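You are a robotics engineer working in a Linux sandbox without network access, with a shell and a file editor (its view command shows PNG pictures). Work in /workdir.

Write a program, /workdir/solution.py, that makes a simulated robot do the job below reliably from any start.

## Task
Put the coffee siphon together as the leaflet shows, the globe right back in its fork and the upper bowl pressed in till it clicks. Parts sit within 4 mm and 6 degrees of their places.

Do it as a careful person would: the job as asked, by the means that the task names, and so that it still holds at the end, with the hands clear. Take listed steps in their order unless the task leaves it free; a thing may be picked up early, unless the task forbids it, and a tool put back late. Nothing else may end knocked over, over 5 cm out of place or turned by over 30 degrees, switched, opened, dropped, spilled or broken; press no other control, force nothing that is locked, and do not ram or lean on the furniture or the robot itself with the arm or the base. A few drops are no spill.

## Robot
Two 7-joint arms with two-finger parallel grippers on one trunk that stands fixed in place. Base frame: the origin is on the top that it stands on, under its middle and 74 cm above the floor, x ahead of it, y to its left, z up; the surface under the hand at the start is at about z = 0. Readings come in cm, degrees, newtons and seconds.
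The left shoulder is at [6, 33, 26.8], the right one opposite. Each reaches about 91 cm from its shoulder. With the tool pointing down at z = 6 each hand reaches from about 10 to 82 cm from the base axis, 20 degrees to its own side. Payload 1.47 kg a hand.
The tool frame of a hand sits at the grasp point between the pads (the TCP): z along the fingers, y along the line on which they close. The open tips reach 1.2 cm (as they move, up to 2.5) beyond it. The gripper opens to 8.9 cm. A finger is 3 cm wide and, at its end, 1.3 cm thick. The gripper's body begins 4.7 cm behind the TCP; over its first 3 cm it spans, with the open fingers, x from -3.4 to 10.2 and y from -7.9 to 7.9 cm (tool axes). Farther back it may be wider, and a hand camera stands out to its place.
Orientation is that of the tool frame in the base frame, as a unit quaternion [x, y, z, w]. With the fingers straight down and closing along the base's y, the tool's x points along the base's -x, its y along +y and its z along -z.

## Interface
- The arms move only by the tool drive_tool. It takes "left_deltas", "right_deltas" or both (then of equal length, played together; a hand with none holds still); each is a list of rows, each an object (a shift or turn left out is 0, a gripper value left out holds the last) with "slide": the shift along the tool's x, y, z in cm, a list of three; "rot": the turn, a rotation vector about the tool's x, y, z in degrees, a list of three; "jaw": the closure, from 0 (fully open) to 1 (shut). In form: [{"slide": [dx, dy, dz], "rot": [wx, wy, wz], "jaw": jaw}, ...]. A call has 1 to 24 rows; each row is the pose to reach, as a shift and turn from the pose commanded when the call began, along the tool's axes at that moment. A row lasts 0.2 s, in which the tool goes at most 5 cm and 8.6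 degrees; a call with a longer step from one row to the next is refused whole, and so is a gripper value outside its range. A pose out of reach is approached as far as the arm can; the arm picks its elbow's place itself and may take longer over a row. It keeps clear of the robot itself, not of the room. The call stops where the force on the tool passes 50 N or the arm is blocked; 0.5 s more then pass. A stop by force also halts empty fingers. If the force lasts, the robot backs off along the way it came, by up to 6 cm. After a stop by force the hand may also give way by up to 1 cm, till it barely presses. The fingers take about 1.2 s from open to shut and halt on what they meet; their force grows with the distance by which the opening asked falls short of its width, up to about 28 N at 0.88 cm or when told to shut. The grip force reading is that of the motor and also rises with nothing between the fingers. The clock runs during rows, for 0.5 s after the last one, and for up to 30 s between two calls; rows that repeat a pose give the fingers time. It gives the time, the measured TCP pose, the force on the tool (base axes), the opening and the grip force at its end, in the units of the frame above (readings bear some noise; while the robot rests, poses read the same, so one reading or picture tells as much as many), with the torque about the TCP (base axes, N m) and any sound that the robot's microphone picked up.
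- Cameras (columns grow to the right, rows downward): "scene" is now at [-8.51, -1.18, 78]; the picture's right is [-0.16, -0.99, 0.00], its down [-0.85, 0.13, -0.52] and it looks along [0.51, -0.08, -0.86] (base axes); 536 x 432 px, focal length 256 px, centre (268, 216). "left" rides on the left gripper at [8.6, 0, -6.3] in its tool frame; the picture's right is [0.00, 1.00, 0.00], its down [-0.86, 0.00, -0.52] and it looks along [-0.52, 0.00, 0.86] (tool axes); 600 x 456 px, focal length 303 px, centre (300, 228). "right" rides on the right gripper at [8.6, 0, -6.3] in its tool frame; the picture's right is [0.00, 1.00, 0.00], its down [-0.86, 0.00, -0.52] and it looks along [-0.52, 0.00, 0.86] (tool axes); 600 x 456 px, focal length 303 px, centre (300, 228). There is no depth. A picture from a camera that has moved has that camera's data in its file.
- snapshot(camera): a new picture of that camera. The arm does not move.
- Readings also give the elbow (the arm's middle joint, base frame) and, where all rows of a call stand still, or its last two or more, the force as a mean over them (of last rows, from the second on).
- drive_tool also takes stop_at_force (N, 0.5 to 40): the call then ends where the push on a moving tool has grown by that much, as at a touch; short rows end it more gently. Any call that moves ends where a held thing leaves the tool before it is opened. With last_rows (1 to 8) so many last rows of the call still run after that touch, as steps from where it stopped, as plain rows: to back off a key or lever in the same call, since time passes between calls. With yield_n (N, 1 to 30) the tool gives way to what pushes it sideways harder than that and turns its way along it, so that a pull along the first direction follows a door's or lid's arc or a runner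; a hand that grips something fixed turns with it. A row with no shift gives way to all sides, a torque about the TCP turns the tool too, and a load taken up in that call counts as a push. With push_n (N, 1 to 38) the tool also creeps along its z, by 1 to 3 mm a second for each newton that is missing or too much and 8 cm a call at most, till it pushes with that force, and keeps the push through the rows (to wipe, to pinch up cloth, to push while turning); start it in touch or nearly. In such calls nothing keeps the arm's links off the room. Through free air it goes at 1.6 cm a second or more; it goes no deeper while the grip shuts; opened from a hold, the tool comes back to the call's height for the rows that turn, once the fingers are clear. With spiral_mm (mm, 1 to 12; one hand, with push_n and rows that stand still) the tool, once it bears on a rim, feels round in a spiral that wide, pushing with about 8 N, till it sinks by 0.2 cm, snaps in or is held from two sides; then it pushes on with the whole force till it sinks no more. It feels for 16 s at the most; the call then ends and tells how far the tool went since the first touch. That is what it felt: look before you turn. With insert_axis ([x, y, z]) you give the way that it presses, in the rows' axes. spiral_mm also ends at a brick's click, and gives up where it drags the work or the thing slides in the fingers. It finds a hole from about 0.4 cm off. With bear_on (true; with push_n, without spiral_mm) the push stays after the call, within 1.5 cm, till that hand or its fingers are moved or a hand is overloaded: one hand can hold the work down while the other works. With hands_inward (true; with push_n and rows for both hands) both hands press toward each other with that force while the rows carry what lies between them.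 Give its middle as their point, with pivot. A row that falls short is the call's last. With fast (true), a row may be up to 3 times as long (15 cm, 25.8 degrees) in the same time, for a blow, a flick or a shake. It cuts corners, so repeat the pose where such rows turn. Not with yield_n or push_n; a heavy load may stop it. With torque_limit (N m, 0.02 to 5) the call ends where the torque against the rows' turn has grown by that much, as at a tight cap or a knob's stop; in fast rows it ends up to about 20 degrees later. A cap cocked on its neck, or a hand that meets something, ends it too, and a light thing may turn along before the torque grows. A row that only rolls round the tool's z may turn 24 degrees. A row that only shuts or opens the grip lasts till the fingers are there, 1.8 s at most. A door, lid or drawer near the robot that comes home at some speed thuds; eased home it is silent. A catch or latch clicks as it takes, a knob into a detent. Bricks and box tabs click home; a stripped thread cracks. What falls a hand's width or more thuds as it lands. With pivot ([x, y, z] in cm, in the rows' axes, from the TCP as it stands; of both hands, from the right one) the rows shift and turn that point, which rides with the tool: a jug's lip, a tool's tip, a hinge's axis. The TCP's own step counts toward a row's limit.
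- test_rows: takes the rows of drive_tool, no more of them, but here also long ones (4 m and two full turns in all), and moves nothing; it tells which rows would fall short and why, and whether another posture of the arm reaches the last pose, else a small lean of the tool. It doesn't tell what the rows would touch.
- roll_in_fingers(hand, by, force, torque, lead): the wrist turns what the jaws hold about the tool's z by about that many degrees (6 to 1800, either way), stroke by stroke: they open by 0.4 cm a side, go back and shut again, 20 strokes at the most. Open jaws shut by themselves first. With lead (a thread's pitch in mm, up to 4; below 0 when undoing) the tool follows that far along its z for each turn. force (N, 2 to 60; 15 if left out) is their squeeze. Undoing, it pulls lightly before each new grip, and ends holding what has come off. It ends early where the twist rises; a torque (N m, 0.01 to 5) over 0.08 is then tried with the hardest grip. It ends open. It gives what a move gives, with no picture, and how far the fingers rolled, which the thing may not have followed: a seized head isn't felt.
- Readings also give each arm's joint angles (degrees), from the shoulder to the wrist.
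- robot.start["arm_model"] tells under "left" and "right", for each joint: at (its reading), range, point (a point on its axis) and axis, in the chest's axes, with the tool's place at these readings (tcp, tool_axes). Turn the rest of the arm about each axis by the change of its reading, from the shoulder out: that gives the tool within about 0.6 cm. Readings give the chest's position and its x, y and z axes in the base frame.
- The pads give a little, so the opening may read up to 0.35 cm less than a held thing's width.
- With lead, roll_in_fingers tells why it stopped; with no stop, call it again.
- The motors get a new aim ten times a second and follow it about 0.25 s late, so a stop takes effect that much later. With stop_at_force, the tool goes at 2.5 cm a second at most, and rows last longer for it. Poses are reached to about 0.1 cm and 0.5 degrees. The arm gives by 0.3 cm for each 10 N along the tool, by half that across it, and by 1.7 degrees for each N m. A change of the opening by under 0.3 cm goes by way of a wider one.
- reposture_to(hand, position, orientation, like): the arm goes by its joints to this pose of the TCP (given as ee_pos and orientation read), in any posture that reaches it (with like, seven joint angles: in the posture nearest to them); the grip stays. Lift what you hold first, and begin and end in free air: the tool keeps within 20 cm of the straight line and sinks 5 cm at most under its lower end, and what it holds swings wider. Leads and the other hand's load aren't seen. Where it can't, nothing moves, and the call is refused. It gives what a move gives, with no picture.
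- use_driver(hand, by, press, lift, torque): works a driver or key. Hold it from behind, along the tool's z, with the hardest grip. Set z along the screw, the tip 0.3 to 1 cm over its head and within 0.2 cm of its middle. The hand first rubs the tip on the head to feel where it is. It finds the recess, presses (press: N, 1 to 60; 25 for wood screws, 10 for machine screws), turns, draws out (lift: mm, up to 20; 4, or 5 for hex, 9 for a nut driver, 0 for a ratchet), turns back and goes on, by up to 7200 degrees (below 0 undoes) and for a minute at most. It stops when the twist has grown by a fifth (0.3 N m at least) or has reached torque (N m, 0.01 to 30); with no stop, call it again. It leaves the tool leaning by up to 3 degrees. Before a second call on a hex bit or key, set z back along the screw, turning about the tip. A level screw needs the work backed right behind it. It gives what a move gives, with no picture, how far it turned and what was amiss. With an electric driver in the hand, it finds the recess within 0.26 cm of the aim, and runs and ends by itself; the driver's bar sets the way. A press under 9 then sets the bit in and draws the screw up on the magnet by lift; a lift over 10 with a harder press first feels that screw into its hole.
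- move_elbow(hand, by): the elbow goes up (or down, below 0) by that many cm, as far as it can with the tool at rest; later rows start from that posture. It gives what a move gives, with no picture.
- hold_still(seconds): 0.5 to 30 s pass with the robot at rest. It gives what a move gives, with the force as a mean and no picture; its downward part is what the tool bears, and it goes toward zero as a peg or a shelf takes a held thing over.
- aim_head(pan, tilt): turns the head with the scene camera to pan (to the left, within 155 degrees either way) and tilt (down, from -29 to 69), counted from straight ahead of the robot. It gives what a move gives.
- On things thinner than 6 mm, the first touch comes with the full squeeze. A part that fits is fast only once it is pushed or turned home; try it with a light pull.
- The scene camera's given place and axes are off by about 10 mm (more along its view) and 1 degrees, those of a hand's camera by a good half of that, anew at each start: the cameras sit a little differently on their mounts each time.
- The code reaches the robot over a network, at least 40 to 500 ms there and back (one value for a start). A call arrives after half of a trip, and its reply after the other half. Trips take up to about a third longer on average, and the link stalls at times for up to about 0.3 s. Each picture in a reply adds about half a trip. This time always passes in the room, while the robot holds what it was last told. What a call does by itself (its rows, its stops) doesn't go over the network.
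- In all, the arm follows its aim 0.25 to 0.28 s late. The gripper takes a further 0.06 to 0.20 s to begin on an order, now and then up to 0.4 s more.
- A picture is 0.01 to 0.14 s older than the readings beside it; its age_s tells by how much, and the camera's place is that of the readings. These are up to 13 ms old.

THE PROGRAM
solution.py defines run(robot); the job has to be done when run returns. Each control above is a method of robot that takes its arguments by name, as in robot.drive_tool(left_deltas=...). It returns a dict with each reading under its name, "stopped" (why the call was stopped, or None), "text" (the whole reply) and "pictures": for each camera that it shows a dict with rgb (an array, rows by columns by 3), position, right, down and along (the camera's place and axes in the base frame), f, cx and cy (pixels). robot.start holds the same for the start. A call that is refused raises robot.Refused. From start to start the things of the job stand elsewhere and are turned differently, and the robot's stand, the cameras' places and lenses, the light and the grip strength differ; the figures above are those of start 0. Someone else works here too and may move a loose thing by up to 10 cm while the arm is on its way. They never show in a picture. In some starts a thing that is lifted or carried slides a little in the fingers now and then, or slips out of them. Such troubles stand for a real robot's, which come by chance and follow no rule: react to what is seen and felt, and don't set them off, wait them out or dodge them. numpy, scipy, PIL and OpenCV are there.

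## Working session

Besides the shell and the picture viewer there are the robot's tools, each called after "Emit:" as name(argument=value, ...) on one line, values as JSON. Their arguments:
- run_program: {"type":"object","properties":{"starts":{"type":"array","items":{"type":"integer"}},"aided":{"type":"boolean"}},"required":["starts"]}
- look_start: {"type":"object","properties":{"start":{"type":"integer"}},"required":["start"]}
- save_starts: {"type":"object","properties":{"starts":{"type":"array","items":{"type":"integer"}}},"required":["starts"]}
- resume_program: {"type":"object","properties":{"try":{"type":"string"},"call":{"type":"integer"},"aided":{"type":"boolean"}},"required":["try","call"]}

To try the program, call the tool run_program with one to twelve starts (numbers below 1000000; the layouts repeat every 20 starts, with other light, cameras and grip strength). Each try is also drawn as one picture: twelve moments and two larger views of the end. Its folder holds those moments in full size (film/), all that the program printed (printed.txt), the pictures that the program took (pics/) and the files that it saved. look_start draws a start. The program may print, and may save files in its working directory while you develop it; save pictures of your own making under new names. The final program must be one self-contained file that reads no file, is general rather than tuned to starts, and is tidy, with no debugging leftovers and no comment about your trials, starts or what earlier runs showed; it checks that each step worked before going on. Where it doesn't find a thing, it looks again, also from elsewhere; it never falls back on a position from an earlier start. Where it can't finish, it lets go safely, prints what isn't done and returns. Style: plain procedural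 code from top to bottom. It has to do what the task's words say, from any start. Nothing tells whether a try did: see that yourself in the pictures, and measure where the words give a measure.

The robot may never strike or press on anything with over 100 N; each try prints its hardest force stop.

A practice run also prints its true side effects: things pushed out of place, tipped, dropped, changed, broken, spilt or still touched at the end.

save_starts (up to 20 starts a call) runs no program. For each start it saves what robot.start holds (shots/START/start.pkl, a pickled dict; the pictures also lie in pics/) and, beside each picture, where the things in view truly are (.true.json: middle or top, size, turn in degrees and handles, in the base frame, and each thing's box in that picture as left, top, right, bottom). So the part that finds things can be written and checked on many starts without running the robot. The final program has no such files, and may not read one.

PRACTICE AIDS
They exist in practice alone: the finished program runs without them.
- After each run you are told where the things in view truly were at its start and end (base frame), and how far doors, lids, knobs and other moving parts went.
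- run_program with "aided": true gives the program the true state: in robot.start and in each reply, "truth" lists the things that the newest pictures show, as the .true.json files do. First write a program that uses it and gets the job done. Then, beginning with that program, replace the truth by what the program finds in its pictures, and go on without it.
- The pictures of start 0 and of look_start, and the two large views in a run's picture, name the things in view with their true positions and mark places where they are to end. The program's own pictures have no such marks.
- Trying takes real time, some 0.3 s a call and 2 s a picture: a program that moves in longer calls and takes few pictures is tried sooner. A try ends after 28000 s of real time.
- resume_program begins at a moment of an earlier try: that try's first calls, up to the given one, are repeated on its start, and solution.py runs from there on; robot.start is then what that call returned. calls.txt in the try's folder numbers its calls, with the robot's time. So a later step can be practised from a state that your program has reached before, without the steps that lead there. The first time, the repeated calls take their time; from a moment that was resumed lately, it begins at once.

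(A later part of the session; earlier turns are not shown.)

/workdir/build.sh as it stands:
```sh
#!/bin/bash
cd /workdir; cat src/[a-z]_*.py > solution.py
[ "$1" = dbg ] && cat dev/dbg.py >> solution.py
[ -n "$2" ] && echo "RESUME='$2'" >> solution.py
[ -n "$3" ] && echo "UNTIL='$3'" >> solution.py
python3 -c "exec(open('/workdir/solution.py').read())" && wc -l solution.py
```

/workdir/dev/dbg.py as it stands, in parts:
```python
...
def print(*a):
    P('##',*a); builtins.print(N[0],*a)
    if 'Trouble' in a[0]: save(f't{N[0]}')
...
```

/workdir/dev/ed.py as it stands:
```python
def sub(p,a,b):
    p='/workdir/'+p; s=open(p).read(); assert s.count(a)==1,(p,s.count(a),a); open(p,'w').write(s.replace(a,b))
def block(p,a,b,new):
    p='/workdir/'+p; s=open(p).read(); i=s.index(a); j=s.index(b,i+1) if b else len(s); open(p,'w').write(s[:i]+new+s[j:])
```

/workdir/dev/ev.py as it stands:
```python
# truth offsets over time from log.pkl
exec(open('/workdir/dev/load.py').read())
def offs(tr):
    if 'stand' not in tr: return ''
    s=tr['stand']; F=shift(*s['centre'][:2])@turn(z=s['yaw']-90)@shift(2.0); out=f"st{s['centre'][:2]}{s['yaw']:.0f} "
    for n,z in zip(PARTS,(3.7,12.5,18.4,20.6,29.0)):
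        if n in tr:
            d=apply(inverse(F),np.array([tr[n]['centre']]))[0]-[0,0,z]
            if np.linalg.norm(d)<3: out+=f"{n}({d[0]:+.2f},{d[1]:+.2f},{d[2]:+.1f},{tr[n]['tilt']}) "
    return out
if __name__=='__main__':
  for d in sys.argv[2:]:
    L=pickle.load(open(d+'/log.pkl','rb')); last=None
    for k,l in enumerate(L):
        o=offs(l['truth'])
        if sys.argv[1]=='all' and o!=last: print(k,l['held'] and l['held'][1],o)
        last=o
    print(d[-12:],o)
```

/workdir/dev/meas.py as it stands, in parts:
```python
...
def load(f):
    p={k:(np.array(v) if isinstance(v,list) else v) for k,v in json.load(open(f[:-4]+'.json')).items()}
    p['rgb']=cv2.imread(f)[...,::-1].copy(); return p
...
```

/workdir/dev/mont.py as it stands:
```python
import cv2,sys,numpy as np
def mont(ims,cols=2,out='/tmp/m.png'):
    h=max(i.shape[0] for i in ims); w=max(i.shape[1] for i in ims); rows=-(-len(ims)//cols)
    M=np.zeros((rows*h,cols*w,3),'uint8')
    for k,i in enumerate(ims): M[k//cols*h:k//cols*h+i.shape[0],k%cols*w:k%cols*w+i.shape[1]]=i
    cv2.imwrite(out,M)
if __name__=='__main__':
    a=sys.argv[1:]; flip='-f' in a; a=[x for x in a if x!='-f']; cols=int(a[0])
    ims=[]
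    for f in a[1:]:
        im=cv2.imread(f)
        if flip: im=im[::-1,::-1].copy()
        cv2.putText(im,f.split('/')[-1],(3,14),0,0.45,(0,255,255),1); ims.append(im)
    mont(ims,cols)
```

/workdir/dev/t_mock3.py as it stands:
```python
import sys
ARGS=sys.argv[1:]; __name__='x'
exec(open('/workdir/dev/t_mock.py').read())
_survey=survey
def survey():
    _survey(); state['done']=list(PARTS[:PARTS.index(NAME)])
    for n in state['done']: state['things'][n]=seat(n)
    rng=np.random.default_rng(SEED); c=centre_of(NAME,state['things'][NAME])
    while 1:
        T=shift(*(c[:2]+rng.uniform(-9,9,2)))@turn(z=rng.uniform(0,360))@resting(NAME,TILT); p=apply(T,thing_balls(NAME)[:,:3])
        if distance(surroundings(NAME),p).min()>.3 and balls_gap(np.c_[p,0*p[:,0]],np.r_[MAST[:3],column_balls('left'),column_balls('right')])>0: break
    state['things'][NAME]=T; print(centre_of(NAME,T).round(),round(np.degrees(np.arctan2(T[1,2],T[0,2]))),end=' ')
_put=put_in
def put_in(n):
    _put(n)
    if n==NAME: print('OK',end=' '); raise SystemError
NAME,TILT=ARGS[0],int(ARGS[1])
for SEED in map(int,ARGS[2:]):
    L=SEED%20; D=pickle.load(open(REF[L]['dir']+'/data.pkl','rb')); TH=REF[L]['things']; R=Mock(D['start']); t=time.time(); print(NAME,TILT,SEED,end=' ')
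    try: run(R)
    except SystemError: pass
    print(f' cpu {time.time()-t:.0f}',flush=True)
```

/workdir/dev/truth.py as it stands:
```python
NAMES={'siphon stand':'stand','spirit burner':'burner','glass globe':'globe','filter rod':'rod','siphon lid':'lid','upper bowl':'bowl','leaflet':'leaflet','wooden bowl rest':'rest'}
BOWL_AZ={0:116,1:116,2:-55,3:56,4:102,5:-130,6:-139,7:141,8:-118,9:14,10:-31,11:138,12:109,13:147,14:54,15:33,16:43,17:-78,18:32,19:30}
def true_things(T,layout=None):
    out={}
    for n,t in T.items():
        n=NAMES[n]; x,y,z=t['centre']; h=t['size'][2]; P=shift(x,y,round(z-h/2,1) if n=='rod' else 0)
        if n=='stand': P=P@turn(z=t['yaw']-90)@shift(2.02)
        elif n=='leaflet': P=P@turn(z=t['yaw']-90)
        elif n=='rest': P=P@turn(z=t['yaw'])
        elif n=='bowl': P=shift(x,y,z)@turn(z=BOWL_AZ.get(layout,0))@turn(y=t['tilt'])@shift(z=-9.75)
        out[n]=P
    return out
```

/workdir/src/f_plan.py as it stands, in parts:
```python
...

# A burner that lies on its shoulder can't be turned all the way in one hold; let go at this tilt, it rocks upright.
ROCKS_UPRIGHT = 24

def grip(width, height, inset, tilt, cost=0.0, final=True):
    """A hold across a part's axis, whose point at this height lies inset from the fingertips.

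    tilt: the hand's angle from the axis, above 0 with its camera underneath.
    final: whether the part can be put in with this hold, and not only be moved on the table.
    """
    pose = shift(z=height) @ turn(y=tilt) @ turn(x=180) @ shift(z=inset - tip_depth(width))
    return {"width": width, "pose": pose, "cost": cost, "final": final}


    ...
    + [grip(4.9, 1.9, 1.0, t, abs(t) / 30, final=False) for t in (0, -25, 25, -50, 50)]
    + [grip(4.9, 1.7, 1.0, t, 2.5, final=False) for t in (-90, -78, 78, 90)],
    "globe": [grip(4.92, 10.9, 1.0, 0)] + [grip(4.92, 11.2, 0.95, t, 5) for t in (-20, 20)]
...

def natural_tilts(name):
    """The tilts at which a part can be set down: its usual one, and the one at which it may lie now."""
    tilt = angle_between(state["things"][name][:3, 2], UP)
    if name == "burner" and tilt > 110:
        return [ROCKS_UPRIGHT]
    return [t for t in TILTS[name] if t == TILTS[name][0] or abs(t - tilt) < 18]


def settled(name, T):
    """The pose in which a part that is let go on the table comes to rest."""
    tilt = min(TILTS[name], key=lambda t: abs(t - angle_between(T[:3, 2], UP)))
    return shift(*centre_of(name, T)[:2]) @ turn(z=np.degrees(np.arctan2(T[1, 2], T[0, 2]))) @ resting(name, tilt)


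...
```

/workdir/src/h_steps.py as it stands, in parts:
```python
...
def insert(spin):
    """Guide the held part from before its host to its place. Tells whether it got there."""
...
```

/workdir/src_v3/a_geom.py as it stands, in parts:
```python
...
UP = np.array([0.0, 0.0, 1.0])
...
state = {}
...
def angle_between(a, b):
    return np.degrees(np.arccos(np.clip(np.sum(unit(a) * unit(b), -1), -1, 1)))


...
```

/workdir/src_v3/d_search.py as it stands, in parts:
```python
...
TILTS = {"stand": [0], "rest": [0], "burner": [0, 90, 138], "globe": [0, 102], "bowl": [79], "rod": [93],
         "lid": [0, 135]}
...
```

View /tmp/o.png

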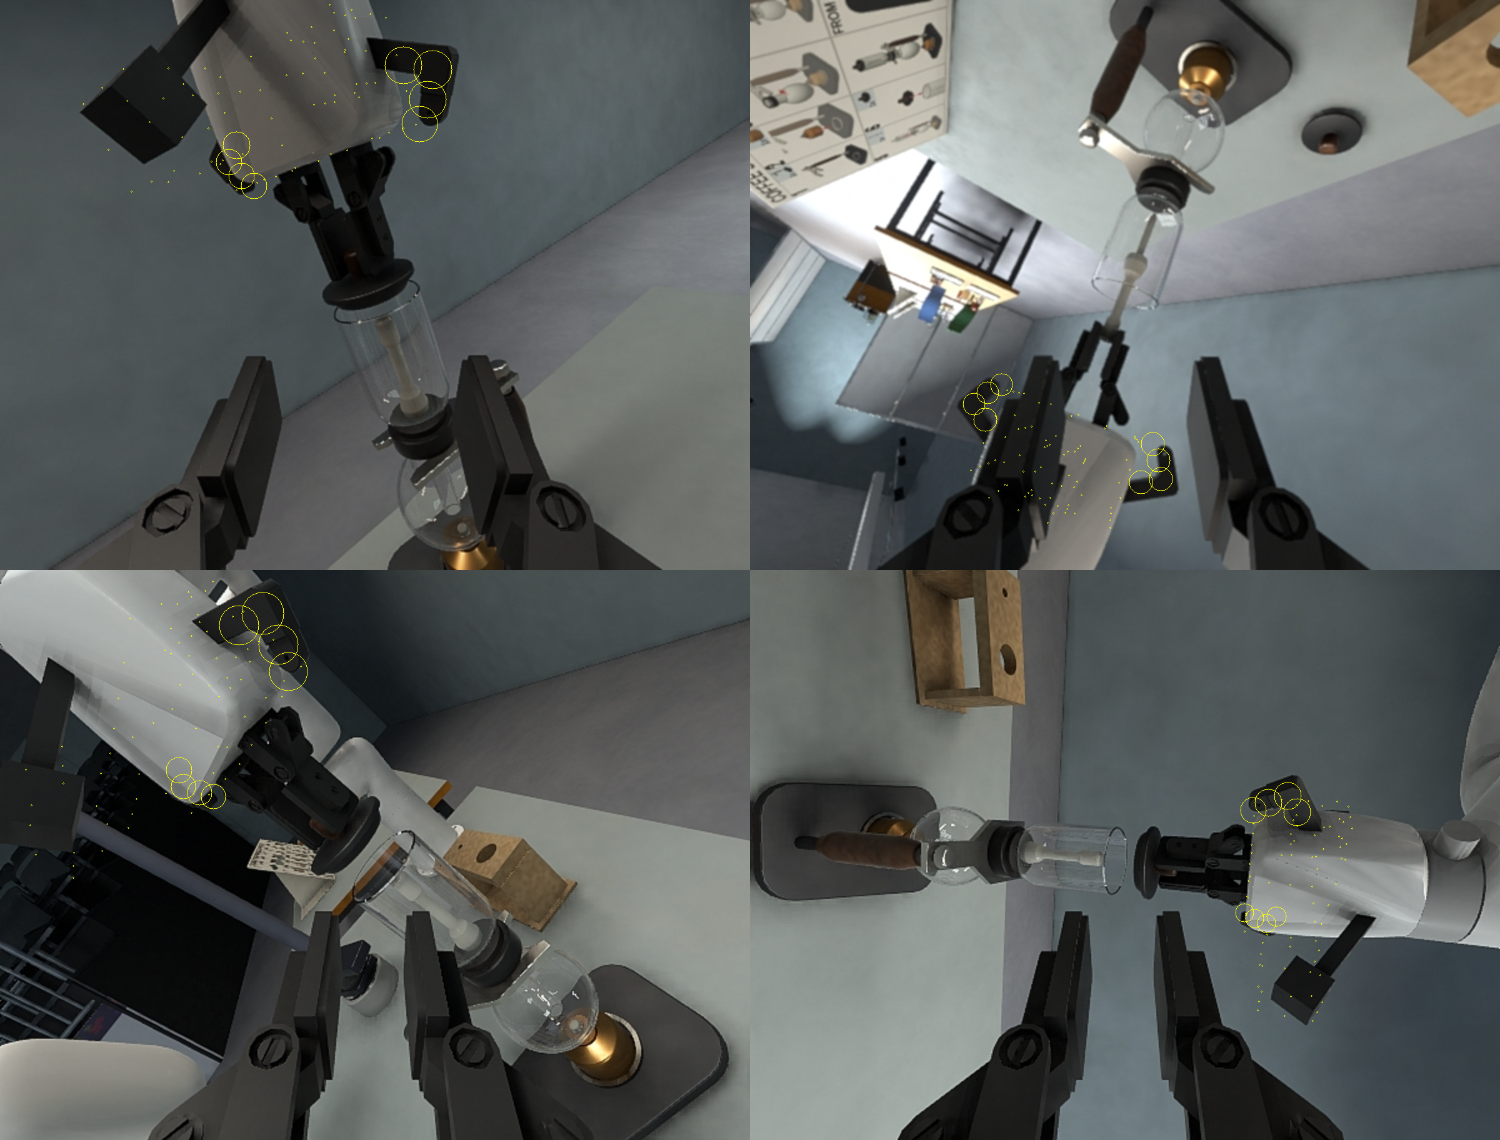

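```bash
cd /workdir; cat > /tmp/e.py <<'E'
import sys; sys.path.insert(0,'/workdir/dev')
from ed import *
block('src/f_plan.py','# A burner that lies on its shoulder','\ndef grip(','')
sub('src/f_plan.py','for t in (-90, -78, 78, 90)],','for t in (-138, -115, -90, 90, 115, 138)],')
block('src/f_plan.py','def natural_tilts','def settled','''def natural_tilts(name):
    """The tilts at which a part can be set down: its usual one, and those not far from the one that it has now."""
    tilt = angle_between(state["things"][name][:3, 2], UP)
    return [t for t in TILTS[name] if t == TILTS[name][0] or -55 < t - tilt < 18]


''')
E
python3 /tmp/e.py; grep -n ROCKS src/*.py; export OMP_NUM_THREADS=1 OPENBLAS_NUM_THREADS=1; python3 dev/t_mock3.py burner 138 $(seq 8 13) > /tmp/a.txt & python3 dev/t_mock3.py burner 138 $(seq 14 19); wait; cat /tmp/a.txt
```

```text
burner 138 14 [ 60. -31.   2.] -107 | burner r t-115 c13.1 -> [ 54. -33.   2.] | burner r t-66 c5.5 OK  cpu 16
burner 138 15 [52. -1.  2.] 124 | burner r t90 c8.5 -> [42.  0.  2.] | burner r t42 c7.0 OK  cpu 16
burner 138 16 [ 64. -20.   2.] 34 | burner r t-115 c14.4 -> [ 60. -21.   2.] | burner r t-66 c7.8 Trouble: there is no way to carry the burner on.
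 cpu 22
burner 138 17 [ 67. -32.   2.] -159 | burner r t115 c9.5 -> [ 57. -42.   2.] | burner r t42 c9.3 OK  cpu 16
burner 138 18 [11.  6.  2.] 101 | burner r t-138 c14.6 -> [33. -9.  2.] | burner r t-66 c6.8 OK  cpu 20
burner 138 19 [56.  6.  2.] 99 Trouble: there is no way to take the burner.
 cpu 10
burner 138 8 [58. -2.  2.] 115 | burner r t90 c8.5 -> [54. -6.  2.] | burner l t-66 c6.9 OK  cpu 16
burner 138 9 [ 63. -11.   2.] -143 | burner r t115 c9.8 -> [54. -9.  2.] | burner l t-66 c6.2 OK  cpu 17
burner 138 10 [50.  6.  2.] -62 | burner l t115 c10.3 -> [27. 15.  2.] | burner r t-66 c9.7 OK  cpu 15
burner 138 11 [ 58. -17.   2.] -143 | burner r t-138 c8.4 -> [ 63. -24.   2.] | burner r t42 c9.0 OK  cpu 14
burner 138 12 [43.  1.  2.] 68 | burner r t115 c13.7 -> [33.  6.  2.] | burner l t-66 c4.5 OK  cpu 15
burner 138 13 [ 64. -10.   2.] -68 | burner r t115 c10.3 -> [ 54. -18.   2.] | burner r t-66 c8.5 OK  cpu 17
```

```bash
cd /workdir; export OMP_NUM_THREADS=1 OPENBLAS_NUM_THREADS=1; python3 dev/t_mock.py 0 7 19 > /tmp/a.txt & python3 dev/t_mock.py 3 15 18; wait; cat /tmp/a.txt; ./build.sh dbg
```

```text
3 | burner r t42 c6.2 | globe r t-0 c2.7 | bowl l t-90 c5.1 -> [24. -9.  2.] | bowl l t-75 c3.3 | rod r t-0 c1.7 | lid r t-0 c4.2 The siphon is put together.
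   calls 304 sim 444 cpu 25
15 | burner r t42 c6.7 | globe r t-0 c3.4 | bowl r t70 c13.0 -> [ 54. -30.   2.] | bowl r t75 c2.9 | rod r t-0 c1.9 | lid r t-0 c2.1 The siphon is put together.
   calls 309 sim 451 cpu 28
18 | burner l t42 c7.2 | globe l t-0 c3.0 | bowl l t75 c3.1 | rod l t-0 c1.7 | lid l t-0 c2.0 The siphon is put together.
   calls 287 sim 409 cpu 30
0 | burner l t42 c5.9 | globe r t-0 c1.6 | bowl r t-90 c8.0 -> [ 54. -27.   2.] | bowl r t-75 c2.8 | rod r t-0 c2.6 | lid r t-0 c2.4 The siphon is put together.
   calls 307 sim 444 cpu 34
7 | burner r t42 c8.1 -> [24. 21.  2.] | burner l t42 c8.3 | globe r t-0 c6.4 | bowl l t75 c3.2 | rod r t-0 c4.6 | lid r t20 c7.3 The siphon is put together.
   calls 319 sim 457 cpu 48
19 | globe l t20 c8.6 -> [ 21. -15.   6.] | burner r t42 c5.5 | globe l t-0 c3.1 | bowl r t-75 c3.1 | rod r t-0 c2.2 | lid r t-0 c2.7 The siphon is put together.
   calls 309 sim 451 cpu 38
2040 solution.py
```

Emit:
run_program(starts=[81,82,83,84,85,86,87,88,107,99,95,100], aided=true)

```text
start 81: the program ran to its end; ended at 665 s after 438 calls; force stops 0; side effects: none; picture: runs/025_start81/film.png
truly, at the start (base frame, cm): siphon stand middle [38.5, -21.5, 8.9], turned 65.0 degrees; spirit burner middle [67.1, -32.1, 2.3], turned 18.0 degrees; glass globe middle [55.8, -39.0, 5.6], turned 57.0 degrees; filter rod middle [20.5, 0.2, 12.1], turned 133.0 degrees; siphon lid middle [60.0, -12.9, 1.6], turned -176.0 degrees; upper bowl middle [33.1, -4.4, 2.5], turned -154.0 degrees; leaflet middle [46.2, -59.2, 13.3], turned 133.0 degrees; wooden bowl rest middle [23.6, -3.1, 5.2], turned 133.0 degrees
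truly, at the end (base frame, cm): siphon stand middle [38.5, -21.5, 8.9], turned 65.0 degrees; spirit burner middle [40.3, -22.2, 3.7], turned -17.0 degrees; glass globe middle [40.2, -22.4, 12.5], turned 77.0 degrees; siphon lid middle [40.3, -22.4, 29.0], turned -176.0 degrees; upper bowl middle [40.2, -22.4, 18.4], turned -179.0 degrees; wooden bowl rest middle [23.5, -3.0, 5.2], turned 133.0 degrees; leaflet middle [46.2, -59.2, 13.3], turned 133.0 degrees
438 The siphon is put together.

start 82: the program ran to its end; ended at 605 s after 420 calls; force stops 0; side effects: none; picture: runs/025_start82/film.png
truly, at the start (base frame, cm): siphon stand middle [33.3, -14.4, 8.9], turned 122.0 degrees; spirit burner middle [62.9, -15.2, 2.3], turned -23.0 degrees; glass globe middle [58.3, -31.6, 5.6], turned -59.0 degrees; filter rod middle [32.7, 17.6, 12.1], turned 100.0 degrees; siphon lid middle [16.7, 10.0, 1.6], turned 85.0 degrees; upper bowl middle [56.8, -2.8, 2.5], turned 35.0 degrees; leaflet middle [44.4, -52.3, 13.3], turned 137.0 degrees; wooden bowl rest middle [33.5, 13.2, 5.2], turned 100.0 degrees
truly, at the end (base frame, cm): siphon stand middle [33.3, -14.4, 8.9], turned 122.0 degrees; spirit burner middle [35.1, -13.2, 3.7], turned 66.0 degrees; glass globe middle [35.0, -13.3, 12.5], turned -36.0 degrees; siphon lid middle [35.0, -13.4, 29.0], turned 44.0 degrees; upper bowl middle [35.0, -13.3, 18.4], turned -133.0 degrees; leaflet middle [44.4, -52.3, 13.3], turned 137.0 degrees
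419 The siphon is put together.

start 83: the program ran to its end; ended at 657 s after 449 calls; force stops 0; side effects: none; picture: runs/025_start83/film.png
truly, at the start (base frame, cm): siphon stand middle [35.9, -24.0, 8.9], turned -144.0 degrees; spirit burner middle [37.9, -3.2, 2.3], turned -56.0 degrees; glass globe middle [53.1, -31.2, 5.6], turned -174.0 degrees; filter rod middle [23.8, 13.8, 12.1], turned 123.0 degrees; siphon lid middle [49.6, -18.5, 1.6], turned 59.0 degrees; upper bowl middle [33.6, -0.8, 2.5], turned -34.0 degrees; leaflet middle [39.1, -55.4, 13.3], turned 133.0 degrees; wooden bowl rest middle [26.2, 10.1, 5.2], turned 123.0 degrees
truly, at the end (base frame, cm): siphon stand middle [35.9, -24.0, 8.9], turned -144.0 degrees; spirit burner middle [34.8, -22.4, 3.7], turned 10.0 degrees; glass globe middle [34.7, -22.4, 12.5], turned -147.0 degrees; siphon lid middle [34.8, -22.4, 29.0], turned -180.0 degrees; upper bowl middle [34.7, -22.4, 18.4], turned 138.0 degrees; leaflet middle [39.1, -55.4, 13.3], turned 133.0 degrees
447 The siphon is put together.

start 84: the program ran to its end; ended at 711 s after 487 calls; force stops 0; side effects: none; picture: runs/025_start84/film.png
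truly, at the start (base frame, cm): siphon stand middle [34.7, -14.9, 8.9], turned 115.0 degrees; spirit burner middle [64.6, -27.0, 2.3], turned -76.0 degrees; glass globe middle [56.1, -16.7, 5.6], turned -74.0 degrees; filter rod middle [26.4, 7.0, 12.1], turned 111.0 degrees; siphon lid middle [50.2, -5.5, 1.6], turned -142.0 degrees; upper bowl middle [22.8, -5.8, 2.5], turned -168.0 degrees; leaflet middle [46.0, -56.8, 13.3], turned 124.0 degrees; wooden bowl rest middle [28.0, 2.8, 5.2], turned 111.0 degrees
truly, at the end (base frame, cm): siphon stand middle [34.7, -14.9, 8.9], turned 115.0 degrees; spirit burner middle [36.5, -14.1, 3.7], turned -52.0 degrees; glass globe middle [36.6, -14.0, 12.5], turned -65.0 degrees; siphon lid middle [36.6, -13.9, 29.0], turned -160.0 degrees; upper bowl middle [36.6, -14.0, 18.4], turned -14.0 degrees; leaflet middle [46.0, -56.8, 13.3], turned 124.0 degrees
183 Trouble: the bowl is not where it was.
478 The siphon is put together.

start 85: the program ran to its end; ended at 666 s after 397 calls; force stops 0; side effects: none; picture: runs/025_start85/film.png
truly, at the start (base frame, cm): siphon stand middle [36.1, -18.5, 8.9], turned 134.0 degrees; spirit burner middle [48.4, -28.6, 2.3], turned -76.0 degrees; glass globe middle [58.2, -20.8, 5.6], turned -48.0 degrees; filter rod middle [18.1, 3.1, 12.1], turned 145.0 degrees; siphon lid middle [43.6, 0.8, 1.6], turned 9.0 degrees; upper bowl middle [28.7, -6.8, 2.5], turned -40.0 degrees; leaflet middle [44.3, -52.6, 13.3], turned 132.0 degrees; wooden bowl rest middle [21.7, 0.6, 5.2], turned 145.0 degrees
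truly, at the end (base frame, cm): siphon stand middle [36.1, -18.5, 8.9], turned 134.0 degrees; spirit burner middle [37.5, -17.2, 3.7], turned -94.0 degrees; glass globe middle [37.6, -17.1, 12.5], turned -31.0 degrees; siphon lid middle [37.6, -17.1, 29.0], turned -14.0 degrees; upper bowl middle [37.6, -17.1, 18.4], turned -20.0 degrees; leaflet middle [44.3, -52.6, 13.3], turned 132.0 degrees
397 The siphon is put together.

start 86: the program ran to its end; ended at 530 s after 377 calls; force stops 0; side effects: none; picture: runs/025_start86/film.png
truly, at the start (base frame, cm): siphon stand middle [22.3, -10.8, 8.9], turned 43.0 degrees; spirit burner middle [42.0, -15.9, 2.3], turned -124.0 degrees; glass globe middle [47.5, -24.1, 5.6], turned 114.0 degrees; filter rod middle [8.6, 9.6, 12.1], turned 134.0 degrees; siphon lid middle [26.2, 10.3, 1.6], turned -106.0 degrees; upper bowl middle [38.5, -1.2, 2.5], turned -49.0 degrees; wooden bowl rest middle [11.7, 6.3, 5.2], turned 134.0 degrees; leaflet middle [41.3, -53.1, 13.3], turned 147.0 degrees
truly, at the end (base frame, cm): siphon stand middle [22.3, -10.8, 8.9], turned 43.0 degrees; spirit burner middle [23.7, -12.2, 3.7], turned 148.0 degrees; glass globe middle [23.7, -12.3, 12.5], turned 98.0 degrees; siphon lid middle [23.7, -12.2, 29.0], turned -133.0 degrees; upper bowl middle [23.7, -12.3, 18.4], turned -119.0 degrees; leaflet middle [41.3, -53.1, 13.3], turned 147.0 degrees
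377 The siphon is put together.

start 87: the program ran to its end; ended at 758 s after 479 calls; force stops 0; side effects: none; picture: runs/025_start87/film.png
truly, at the start (base frame, cm): siphon stand middle [6.2, -12.5, 8.9], turned 88.0 degrees; spirit burner middle [7.1, 19.9, 2.3], turned 50.0 degrees; glass globe middle [23.9, 4.9, 5.6], turned -122.0 degrees; filter rod middle [28.2, -31.4, 12.1], turned -69.0 degrees; siphon lid middle [7.9, 8.9, 1.6], turned 170.0 degrees; upper bowl middle [25.3, -7.9, 2.5], turned -129.0 degrees; leaflet middle [48.7, 14.0, 13.3], turned -95.0 degrees; wooden bowl rest middle [26.6, -27.2, 5.2], turned -69.0 degrees
truly, at the end (base frame, cm): siphon stand middle [6.2, -12.5, 8.9], turned 88.0 degrees; spirit burner middle [8.1, -12.6, 3.7], turned 101.0 degrees; glass globe middle [8.2, -12.6, 12.5], turned -157.0 degrees; siphon lid middle [8.1, -12.7, 29.0], turned 149.0 degrees; upper bowl middle [8.2, -12.6, 18.4], turned -38.0 degrees
143 Trouble: the bowl is not where it was.
479 The siphon is put together.

start 88: the program ran to its end; ended at 588 s after 381 calls; force stops 0; side effects: none; picture: runs/025_start88/film.png
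truly, at the start (base frame, cm): siphon stand middle [34.5, -13.4, 8.9], turned 15.0 degrees; spirit burner middle [60.8, -10.5, 2.3], turned -169.0 degrees; glass globe middle [48.7, -28.3, 5.6], turned 116.0 degrees; filter rod middle [16.9, 15.5, 12.1], turned 162.0 degrees; siphon lid middle [43.8, 10.1, 1.6], turned -56.0 degrees; upper bowl middle [22.0, 6.9, 2.7], turned -28.0 degrees; leaflet middle [38.9, -53.0, 13.3], turned 126.0 degrees; wooden bowl rest middle [21.2, 14.1, 5.2], turned 162.0 degrees
truly, at the end (base frame, cm): siphon stand middle [34.5, -13.4, 8.9], turned 15.0 degrees; spirit burner middle [35.0, -15.3, 3.7], turned 131.0 degrees; glass globe middle [35.0, -15.4, 12.5], turned 118.0 degrees; siphon lid middle [35.0, -15.3, 29.0], turned -99.0 degrees; upper bowl middle [35.0, -15.4, 18.4], turned -4.0 degrees; leaflet middle [38.9, -53.0, 13.3], turned 126.0 degrees
381 The siphon is put together.

start 107: the program ran to its end; ended at 738 s after 496 calls; force stops 0; side effects: none; picture: runs/025_start107/film.png
truly, at the start (base frame, cm): siphon stand middle [6.2, -12.5, 8.9], turned 88.0 degrees; spirit burner middle [7.1, 19.9, 2.3], turned 50.0 degrees; glass globe middle [23.9, 4.9, 5.6], turned -122.0 degrees; filter rod middle [28.2, -31.4, 12.1], turned -69.0 degrees; siphon lid middle [7.9, 8.9, 1.6], turned 170.0 degrees; upper bowl middle [25.3, -7.9, 2.5], turned -129.0 degrees; leaflet middle [48.7, 14.0, 13.3], turned -95.0 degrees; wooden bowl rest middle [26.6, -27.2, 5.2], turned -69.0 degrees
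truly, at the end (base frame, cm): siphon stand middle [6.2, -12.5, 8.9], turned 88.0 degrees; spirit burner middle [8.2, -12.6, 3.7], turned 78.0 degrees; glass globe middle [8.1, -12.6, 12.5], turned 17.0 degrees; siphon lid middle [8.0, -12.6, 29.0], turned 151.0 degrees; upper bowl middle [8.1, -12.6, 18.4], turned -99.0 degrees
167 Trouble: the bowl is not where it was.
494 The siphon is put together.

start 99: the program ran to its end; ended at 747 s after 506 calls; force stops 0; side effects: none; picture: runs/025_start99/film.png
truly, at the start (base frame, cm): siphon stand middle [44.2, -15.3, 8.9], turned -50.0 degrees; spirit burner middle [57.0, -1.8, 2.3], turned -104.0 degrees; glass globe middle [55.5, -26.6, 5.6], turned 135.0 degrees; filter rod middle [25.8, 8.9, 12.1], turned 122.0 degrees; siphon lid middle [31.3, 19.7, 1.6], turned 152.0 degrees; upper bowl middle [37.9, 0.0, 2.5], turned 120.0 degrees; wooden bowl rest middle [28.3, 5.1, 5.2], turned 122.0 degrees; leaflet middle [48.9, -60.5, 13.3], turned 123.0 degrees
truly, at the end (base frame, cm): siphon stand middle [44.2, -15.3, 8.9], turned -50.0 degrees; spirit burner middle [42.7, -16.6, 3.7], turned -101.0 degrees; glass globe middle [42.6, -16.5, 12.5], turned -77.0 degrees; siphon lid middle [42.6, -16.5, 29.0], turned 142.0 degrees; upper bowl middle [42.6, -16.5, 18.4], turned -46.0 degrees
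222 Trouble: the bowl is not where it was.
503 The siphon is put together.

start 95: the program ran to its end; ended at 740 s after 442 calls; force stops 0; side effects: none; picture: runs/025_start95/film.png
truly, at the start (base frame, cm): siphon stand middle [37.8, -18.3, 8.9], turned -43.0 degrees; spirit burner middle [48.2, -6.1, 2.3], turned -35.0 degrees; glass globe middle [57.6, -25.4, 5.6], turned 170.0 degrees; filter rod middle [15.9, 1.4, 12.1], turned 131.0 degrees; siphon lid middle [36.4, 10.9, 1.6], turned -97.0 degrees; upper bowl middle [13.9, -7.9, 2.8], turned 123.0 degrees; leaflet middle [36.5, -52.8, 13.3], turned 132.0 degrees; wooden bowl rest middle [18.9, -2.0, 5.2], turned 131.0 degrees
truly, at the end (base frame, cm): siphon stand middle [37.8, -18.3, 8.9], turned -43.0 degrees; spirit burner middle [36.5, -19.7, 3.7], turned -173.0 degrees; glass globe middle [36.3, -19.8, 12.5], turned -175.0 degrees; siphon lid middle [36.4, -19.8, 29.0], turned -107.0 degrees; upper bowl middle [36.3, -19.8, 18.4], turned -144.0 degrees; leaflet middle [36.5, -52.8, 13.3], turned 132.0 degrees
439 The siphon is put together.

start 100: the program ran to its end; ended at 801 s after 507 calls; force stops 0; side effects: none; picture: runs/025_start100/film.png
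truly, at the start (base frame, cm): siphon stand middle [36.4, -17.7, 8.9], turned 53.0 degrees; spirit burner middle [44.7, -6.9, 2.3], turned 21.0 degrees; glass globe middle [55.6, -23.6, 5.6], turned 129.0 degrees; filter rod middle [24.0, 10.1, 12.1], turned 128.0 degrees; siphon lid middle [46.2, 5.3, 1.6], turned 172.0 degrees; upper bowl middle [24.9, -5.0, 2.8], turned -155.0 degrees; wooden bowl rest middle [26.8, 6.5, 5.2], turned 128.0 degrees; leaflet middle [39.5, -48.3, 13.3], turned 133.0 degrees
truly, at the end (base frame, cm): siphon stand middle [36.4, -17.7, 8.9], turned 53.0 degrees; spirit burner middle [37.9, -18.8, 3.7], turned 41.0 degrees; glass globe middle [38.0, -18.9, 12.5], turned 124.0 degrees; siphon lid middle [38.0, -18.9, 29.0], turned 140.0 degrees; upper bowl middle [38.0, -18.9, 18.4], turned -126.0 degrees; leaflet middle [39.5, -48.3, 13.3], turned 133.0 degrees
182 Trouble: there is no way to carry the bowl on.
507 The siphon is put together.
```

```bash
cd /workdir; python3 dev/ev.py end runs/025_*; for s in 84 87 107 99; do echo == $s; grep -B3 -A12 "Trouble" runs/025_start$s/log.txt | grep -v "recognise\|in_place" | cut -c1-220; done; echo; grep -B8 -A22 "Trouble" runs/025_start100/log.txt | grep -v "recognise\|in_place" | cut -c1-220
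```

```text
025_start100 st[36.4, -17.7]53 burner(-0.14,+0.02,+0.0,0) globe(-0.00,+0.00,+0.0,0) bowl(-0.00,+0.00,+0.0,0) rod(-0.00,+0.00,+0.0,0) lid(-0.00,+0.00,+0.0,0) 
025_start107 st[6.2, -12.5]88 burner(+0.00,-0.03,+0.0,0) globe(-0.10,-0.03,+0.0,0) bowl(-0.10,-0.03,+0.0,0) rod(-0.10,-0.03,+0.0,0) lid(-0.20,-0.04,+0.0,0) 
/025_start81 st[38.5, -21.5]65 burner(-0.07,+0.13,+0.0,0) globe(-0.08,-0.10,+0.0,0) bowl(-0.08,-0.10,+0.0,0) rod(+0.01,-0.05,+0.0,0) lid(+0.01,-0.05,+0.0,0) 
/025_start82 st[33.3, -14.4]122 burner(+0.16,+0.06,+0.0,0) globe(+0.02,+0.03,+0.0,0) bowl(+0.02,+0.03,+0.0,0) rod(-0.03,-0.05,+0.0,0) lid(-0.03,-0.05,+0.0,0) 
/025_start83 st[35.9, -24.0]-144 burner(-0.06,-0.05,-0.0,0) globe(-0.00,+0.03,-0.0,0) bowl(-0.00,+0.03,-0.0,0) rod(-0.00,+0.03,-0.0,0) lid(-0.06,-0.05,-0.0,0) 
/025_start84 st[34.7, -14.9]115 burner(-0.03,-0.04,+0.0,0) globe(+0.10,+0.01,+0.0,0) bowl(+0.10,+0.01,+0.0,0) rod(+0.10,+0.01,+0.0,0) lid(+0.14,+0.10,+0.0,0) 
/025_start85 st[36.1, -18.5]134 burner(-0.09,-0.04,+0.0,0) globe(+0.05,-0.03,+0.0,0) bowl(+0.05,-0.03,+0.0,0) rod(+0.12,+0.04,+0.0,0) lid(+0.05,-0.03,+0.0,0) 
/025_start86 st[22.3, -10.8]43 burner(-0.02,+0.07,+0.0,0) globe(+0.05,+0.00,+0.0,0) bowl(+0.05,+0.00,+0.0,0) rod(+0.05,+0.14,+0.0,0) lid(-0.02,+0.07,+0.0,0) 
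/025_start87 st[6.2, -12.5]88 burner(-0.10,-0.03,+0.0,0) globe(+0.00,-0.03,+0.0,0) bowl(+0.00,-0.03,+0.0,0) rod(+0.10,-0.03,+0.0,0) lid(-0.09,-0.13,+0.0,0) 
/025_start88 st[34.5, -13.4]15 burner(-0.04,-0.01,+0.0,0) globe(+0.06,-0.03,+0.0,0) bowl(+0.06,-0.03,+0.0,0) rod(+0.16,-0.06,+0.0,0) lid(-0.04,-0.01,+0.0,0) 
/025_start95 st[37.8, -18.3]-43 burner(-0.09,+0.00,+0.0,0) globe(+0.12,-0.07,+0.0,0) bowl(+0.12,-0.07,+0.0,0) rod(+0.12,-0.07,+0.0,0) lid(+0.05,-0.00,+0.0,0) 
/025_start99 st[44.2, -15.3]-50 burner(-0.02,+0.03,+0.0,0) globe(-0.00,-0.11,+0.0,0) bowl(-0.00,-0.11,+0.0,0) rod(-0.00,-0.11,+0.0,0) lid(-0.00,-0.11,+0.0,0) 
== 84
[174 t261 p40] INSTALL bowl real 421
[174 t261 p40]  take bowl right cost 10.7 tilt -70 w 5.7
[183 t282 p42]    confirm raised bowl:0.09/121 rod:0.00/0
[183 t282 p42] ## Trouble: the bowl is not where it was.
[259 t408 p56]   examined bowl [ 23.62 -14.75   2.92] bowl:0.26/302 err[-0.08 -0.05 -0.08] tilt 90.1/90 [23.7, -14.7, 3.0]
[259 t408 p56] survey ['burner', 'globe'] stand[ 34.6 -14.9   8.9]@0 rest[28.   2.8  5.2]@0 leaflet[ 45.8 -57.1  13.3]@0 burner[ 36.4 -14.1   3.7]@0 lid[50.1 -5.5  1.5]@0 globe[ 36.4 -14.1  12.5]@0 rod[26.4  7.  12. ]@0 
[259 t408 p56] INSTALL bowl real 590
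== 87
[128 t219 p31]   brought 0.0 330 w4.93 g27.1 F[0.4, -0.2, -0.2] M[-0.01, 0.0, 0.01] z23.05
[140 t236 p34]   seems_gone bowl ['right'] bowl:0.28/56 err[-0.32 -0.4   0.09] tilt 78.8/79
[143 t236 p37]   seems_gone bowl ['scene', 'left', 'right'] bowl:0.28/56 err[-0.32 -0.4   0.09] tilt 78.8/79
[143 t236 p37] ## Trouble: the bowl is not where it was.
[198 t335 p47]   examined bowl [25.67 -7.56  2.46] bowl:0.28/299 err[ 0.07 -0.06 -0.04] tilt 79.9/79 [25.6, -7.5, 2.5]
[198 t335 p47] survey ['burner'] stand[  6.1 -12.5   8.9]@0 rest[ 26.5 -27.2   5.2]@0 leaflet[48.8 14.  13.3]@0 burner[  8.1 -12.5   3.7]@0 lid[7.9 8.9 1.6]@0 rod[ 28.2 -31.5  12.1]@0 globe[ 16.1 -12.8  27.4]@0 bowl[25.7
[204 t349 p48]   brought 0.0 330 w4.91 g25.7 F[-0.3, 0.1, -1.4] M[-0.01, 0.01, 0.0] z22.98
[221 t370 p54]   measure True 3 globe:0.59/268 stand:0.64/792 slid [ 0.14  0.   -0.43 -1.19] host [-0.   -0.04 -0.12] err[-0.16  0.01 -0.11] tilt 1.0/1
== 107
[162 t263 p35]   brought 0.0 105 w4.97 g27.4 F[0.0, 0.6, -0.3] M[0.0, -0.02, 0.04] z22.95
[164 t264 p36]   seems_gone bowl ['right'] bowl:0.23/130 err[-0.22 -0.41  0.02] tilt 79.8/79
[167 t264 p39]   seems_gone bowl ['scene', 'left', 'right'] bowl:0.26/130 err[-0.22 -0.41  0.02] tilt 79.8/79
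[167 t264 p39] ## Trouble: the bowl is not where it was.
[212 t338 p49]   examined bowl [25.76 -7.47  2.63] bowl:0.31/317 err[0.16 0.03 0.13] tilt 79.3/79 [25.6, -7.5, 2.5]
[212 t338 p49] survey ['burner'] stand[  6.1 -12.4   8.9]@0 rest[ 26.6 -27.2   5.2]@0 leaflet[48.8 14.1 13.3]@0 burner[  8.1 -12.5   3.7]@0 lid[8.  8.9 1.5]@0 rod[ 28.2 -31.3  12. ]@0 globe[ 16.3 -12.8  27.5]@0 bowl[25.8
[216 t348 p50]   brought 0.0 105 w4.97 g26.6 F[-0.8, -1.5, -0.1] M[-0.01, 0.02, 0.0] z23.02
[236 t371 p55]   measure True 3 globe:0.75/283 stand:0.73/1066 slid [-0.11 -0.04  0.07  0.37] host [0.05 0.04 0.05] err[0.04 0.1  0.11] tilt 0.4/1
== 99
[215 t341 p48] INSTALL bowl real 574
[215 t341 p48]  take bowl left cost 3.1 tilt -75 w 8.4
[222 t353 p50]    confirm raised bowl:0.10/138 rod:0.00/0
[222 t353 p50] ## Trouble: the bowl is not where it was.
[288 t458 p64]   examined bowl [44.4   4.37  2.64] bowl:0.20/321 err[-0.1  -0.03  0.14] tilt 79.4/79 [44.5, 4.4, 2.5]
[288 t458 p64] survey ['burner', 'globe'] stand[ 44.1 -15.4   8.9]@0 rest[28.1  5.   5.2]@0 leaflet[ 48.6 -60.7  13.3]@0 burner[ 42.5 -16.7   3.8]@0 lid[31.2 19.6  1.5]@0 globe[ 42.6 -16.6  12.6]@0 rod[25.7  8.8 12. ]@0 
[288 t458 p64] INSTALL bowl real 705

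[150 t238 p35]     drive_tool right w4.92 g27.1 F[0.2, -3.9, 0.2] M[-0.07, 0.01, 0.03] z19.2 stopped in row 4 (right hand): the force on the tool changed by as much as was asked; the  []
[151 t240 p35]   insert True w4.92 g27.8 F[1.3, -2.9, -1.3] M[-0.1, 0.04, 0.0] z19.2 off [-0.01 -0.01  0.03 -0.09  0.13]
[165 t263 p39] INSTALL bowl real 439
[165 t263 p39]  take bowl right cost 8.5 tilt -90 w 5.7
[174 t283 p41]   confirm bowl:0.66/128 rod:0.00/0 [0.49 0.12 0.05] err[ 0.14 -0.15 -0.03] tilt 85.7/86
[177 t287 p42]   confirm bowl:0.71/128 rod:0.00/0 [ 0.02 -0.04  0.04] err[ 0.16 -0.19  0.01] tilt 85.7/86
[180 t296 p42]   lifted w3.08 g28.2 F[-0.6, 0.0, -1.2] M[-0.03, -0.01, 0.0] z12.38
[182 t297 p43] ## Trouble: there is no way to carry the bowl on.
[208 t340 p50] survey ['burner', 'globe'] stand[ 36.3 -17.8   8.9]@0 rest[26.7  6.5  5.2]@0 leaflet[ 39.4 -48.6  13.3]@0 burner[ 37.9 -19.    3.8]@0 lid[46.1  5.3  1.6]@0 globe[ 37.9 -19.   12.6]@0 rod[24. 10. 12.]@0 bow
[214 t352 p51]   brought 0.0 [ 54.   -17.43   0.56] w3.08 g27.2 F[0.8, -0.8, -1.1] M[0.05, -0.01, 0.0] z12.51
[216 t358 p51]     drive_tool right w3.08 g28.3 F[0.0, -0.7, 0.9] M[-0.02, -0.03, 0.01] z3.57 stopped in row 7 (right hand): the force on the tool changed by as much as was asked; the  []
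[286 t473 p66]   examined bowl [ 54.33 -27.35   2.58] bowl:0.24/314 err[ 0.03 -0.05  0.08] tilt 79.2/79 [54.3, -27.3, 2.5]
[286 t473 p66] survey ['burner', 'globe'] stand[ 36.3 -17.8   8.9]@0 rest[26.7  6.5  5.2]@0 leaflet[ 39.4 -48.5  13.3]@0 burner[ 37.9 -19.    3.8]@0 lid[46.1  5.3  1.5]@0 globe[ 37.9 -19.   12.6]@0 rod[24.  10.1 12. ]@0 
[286 t473 p66] INSTALL bowl real 692
```

```bash
cd /workdir; cat > /tmp/v.py <<'E'
exec(open('/workdir/dev/load.py').read())
# report unexpected small moves of things that are not being handled
for d in sorted(glob.glob(sys.argv[1])):
    L=pickle.load(open(d+'/log.pkl','rb')); last={}; handled=set()
    for k,l in enumerate(L):
        cur=l['held'] and l['held'][1]
        for n,t in l['truth'].items():
            c=np.array(t['centre'])
            if n in last and n!=cur and n not in handled and np.linalg.norm(c-last[n])>.19 and n not in l['done']: print(d[-12:],k,'held',cur,'done',len(l['done']),n,c-last[n])
            last[n]=c
        if cur: handled={cur}
        elif k and not L[k-1]['held'] and not L[k-2]['held'] and not L[k-3]['held']: handled=set()
E
cp /tmp/v.py dev/ev3.py; python3 dev/ev3.py 'runs/02[45]_*'; grep -v "recognise\|in_place" runs/025_start87/log.txt | head -30 | cut -c1-200
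```

```text
/024_start69 46 held bowl done 2 rod [-0.2 -0.3  0. ]
/024_start69 46 held bowl done 2 rest [-0.1 -0.2  0. ]
/024_start71 18 held burner done 0 stand [-0.1 -5.1  0. ]
/024_start75 46 held None done 2 bowl [ 0.2 -0.3  0. ]
025_start100 35 held None done 1 bowl [0.3 0.1 0. ]
025_start107 34 held globe done 1 bowl [0.3 0.4 0. ]
/025_start84 41 held None done 2 bowl [ 0.9 -8.9  0.5]
/025_start87 30 held globe done 1 bowl [0.3 0.4 0. ]
/025_start99 49 held None done 2 bowl [6.6 4.4 0. ]
[42 t65 p9] survey [] stand[  6.1 -12.5   8.9]@0 rest[ 26.5 -27.2   5.2]@0 leaflet[48.7 13.9 13.3]@0 burner[ 7.1 20.   2.3]@0 lid[7.9 8.9 1.5]@0 globe[23.9  4.9  5.6]@0 bowl[25.3 -7.9  2.5]@79 rod[ 28
[42 t65 p9] INSTALL burner real 146
[42 t65 p9]  aside ('burner', 'burner', 8.149166581877953) False
[42 t65 p9]  aside ('lid', 'burner', 8.149166581877953) False
[42 t65 p9]  aside ('bowl', 'burner', 8.149166581877953) False
[42 t65 p9]  aside ('globe', 'burner', 8.149166581877953) False
[42 t65 p9]  aside ('rod', 'burner', 8.149166581877953) False
[42 t65 p9]  take burner left cost 11.1 tilt 42 w 7.5
[50 t108 p11]   confirm burner:0.75/95 lid:0.78/51 [-0.05  0.13  0.  ] err[-0.07  0.2  -0.  ] tilt 0.0/0
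[53 t111 p12]   confirm burner:0.67/93 lid:0.71/30 [-0.05  0.05  0.  ] err[-0.13  0.25  0.  ] tilt 0.0/0
[56 t120 p12]   lifted w4.92 g27.5 F[0.2, 0.0, -1.1] M[0.0, 0.01, -0.01] z11.51
[59 t124 p13]     reposture_to left w4.92 g26.9 F[1.3, -6.1, 1.8] M[-0.11, 0.04, 0.09] z33.66 None ['the left upper arm leant on something, up to 13 N']
[60 t126 p13]     reposture_to left w4.92 g27.0 F[0.3, 0.4, -0.2] M[0.02, 0.02, 0.06] z50.14 None ['the left upper arm leant on something, up to 6 N']
[61 t128 p13]   brought 2.8 0.0 w4.86 g27.0 F[0.0, 0.9, -0.6] M[0.03, -0.01, 0.01] z7.95
[77 t149 p18]   measure True 3 burner:0.71/165 stand:0.72/925 slid [ 0.14 -0.14 -0.06 -7.95] host [-0.02 -0.01 -0.  ] err[-0.1   0.01 -0.01] tilt 0.7/2
[87 t162 p20]   measure True 2 burner:0.72/82 stand:0.65/379 slid [0.08 0.01 0.07 0.04] host [-0.    0.02  0.04] err[-0.06  0.01  0.13] tilt 0.8/2
[92 t168 p20]     drive_tool left w4.86 g26.8 F[0.0, -0.1, 0.0] M[0.0, -0.02, 0.02] z4.94 stopped in row 6 (left hand): the force on the tool changed by as much as was asked; the c []
[93 t170 p20]   insert True w4.86 g26.7 F[1.1, -0.1, -0.1] M[0.0, -0.02, 0.0] z4.95 off [ 0.05 -0.04  0.11 -0.24  0.02]
[99 t178 p22]   seems_gone leaflet ['right'] leaflet:0.29/59 err[ 0.03 -0.06 -0.02] tilt 0.0/0
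[111 t192 p27] INSTALL globe real 375
[111 t192 p27]  take globe left cost 5.6 tilt -0 w 7.5
[118 t202 p29]   confirm globe:0.64/151 bowl:0.50/124 lid:0.79/52 [0.02 0.03 0.  ] err[-0.01  0.01 -0.01] tilt 0.0/0
[121 t205 p30]   confirm globe:0.67/154 bowl:0.52/123 lid:0.81/58 [-0.01 -0.02  0.  ] err[-0.03 -0.   -0.01] tilt 0.0/0
[124 t214 p30]   lifted w5.02 g27.5 F[-0.4, 0.0, -0.1] M[0.01, -0.02, 0.01] z20.17
[128 t219 p31]   brought 0.0 330 w4.93 g27.1 F[0.4, -0.2, -0.2] M[-0.01, 0.0, 0.01] z23.05
[140 t236 p34]   seems_gone bowl ['right'] bowl:0.28/56 err[-0.32 -0.4   0.09] tilt 78.8/79
[143 t236 p37]   seems_gone bowl ['scene', 'left', 'right'] bowl:0.28/56 err[-0.32 -0.4   0.09] tilt 78.8/79
[143 t236 p37] ## Trouble: the bowl is not where it was.
[198 t335 p47]   examined bowl [25.67 -7.56  2.46] bowl:0.28/299 err[ 0.07 -0.06 -0.04] tilt 79.9/79 [25.6, -7.5, 2.5]
[198 t335 p47] survey ['burner'] stand[  6.1 -12.5   8.9]@0 rest[ 26.5 -27.2   5.2]@0 leaflet[48.8 14.  13.3]@0 burner[  8.1 -12.5   3.7]@0 lid[7.9 8.9 1.6]@0 rod[ 28.2 -31.5  12.1]@0 globe[ 16.1 -12.
```

```bash
cd /workdir; grep -H "leant\|struck\|brush\|touch[^:]*arm" runs/02[345]_*/log.txt | grep -v "as was asked" | cut -c1-220; sed -n '56,63p' runs/025_start87/calls.txt | cut -c1-420; ls runs/025_start87
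```

```text
runs/023_start59/log.txt:[519 t992 p97]     reposture_to right w5.84 g0.0 F[-1.1, -1.1, 0.5] M[-0.01, 0.01, -0.12] z25.58 stopped (right hand): the arm was blocked (forearm on something outside); the commanded po ['the r
runs/025_start87/log.txt:[59 t124 p13]     reposture_to left w4.92 g26.9 F[1.3, -6.1, 1.8] M[-0.11, 0.04, 0.09] z33.66 None ['the left upper arm leant on something, up to 13 N']
runs/025_start87/log.txt:[60 t126 p13]     reposture_to left w4.92 g27.0 F[0.3, 0.4, -0.2] M[0.02, 0.02, 0.06] z50.14 None ['the left upper arm leant on something, up to 6 N']
56 120.3 s drive_tool
57 121.9 s hold_still
58 122.0 s snapshot
59 124.4 s reposture_to
60 126.4 s reposture_to
61 128.4 s reposture_to
62 129.6 s hold_still
63 129.7 s snapshot
calls.txt
film
film.png
log.pkl
log.txt
pics
printed.txt
solution.py
state_111.pkl
state_248.pkl
state_326.pkl
state_392.pkl
state_42.pkl
state_t143.pkl
```

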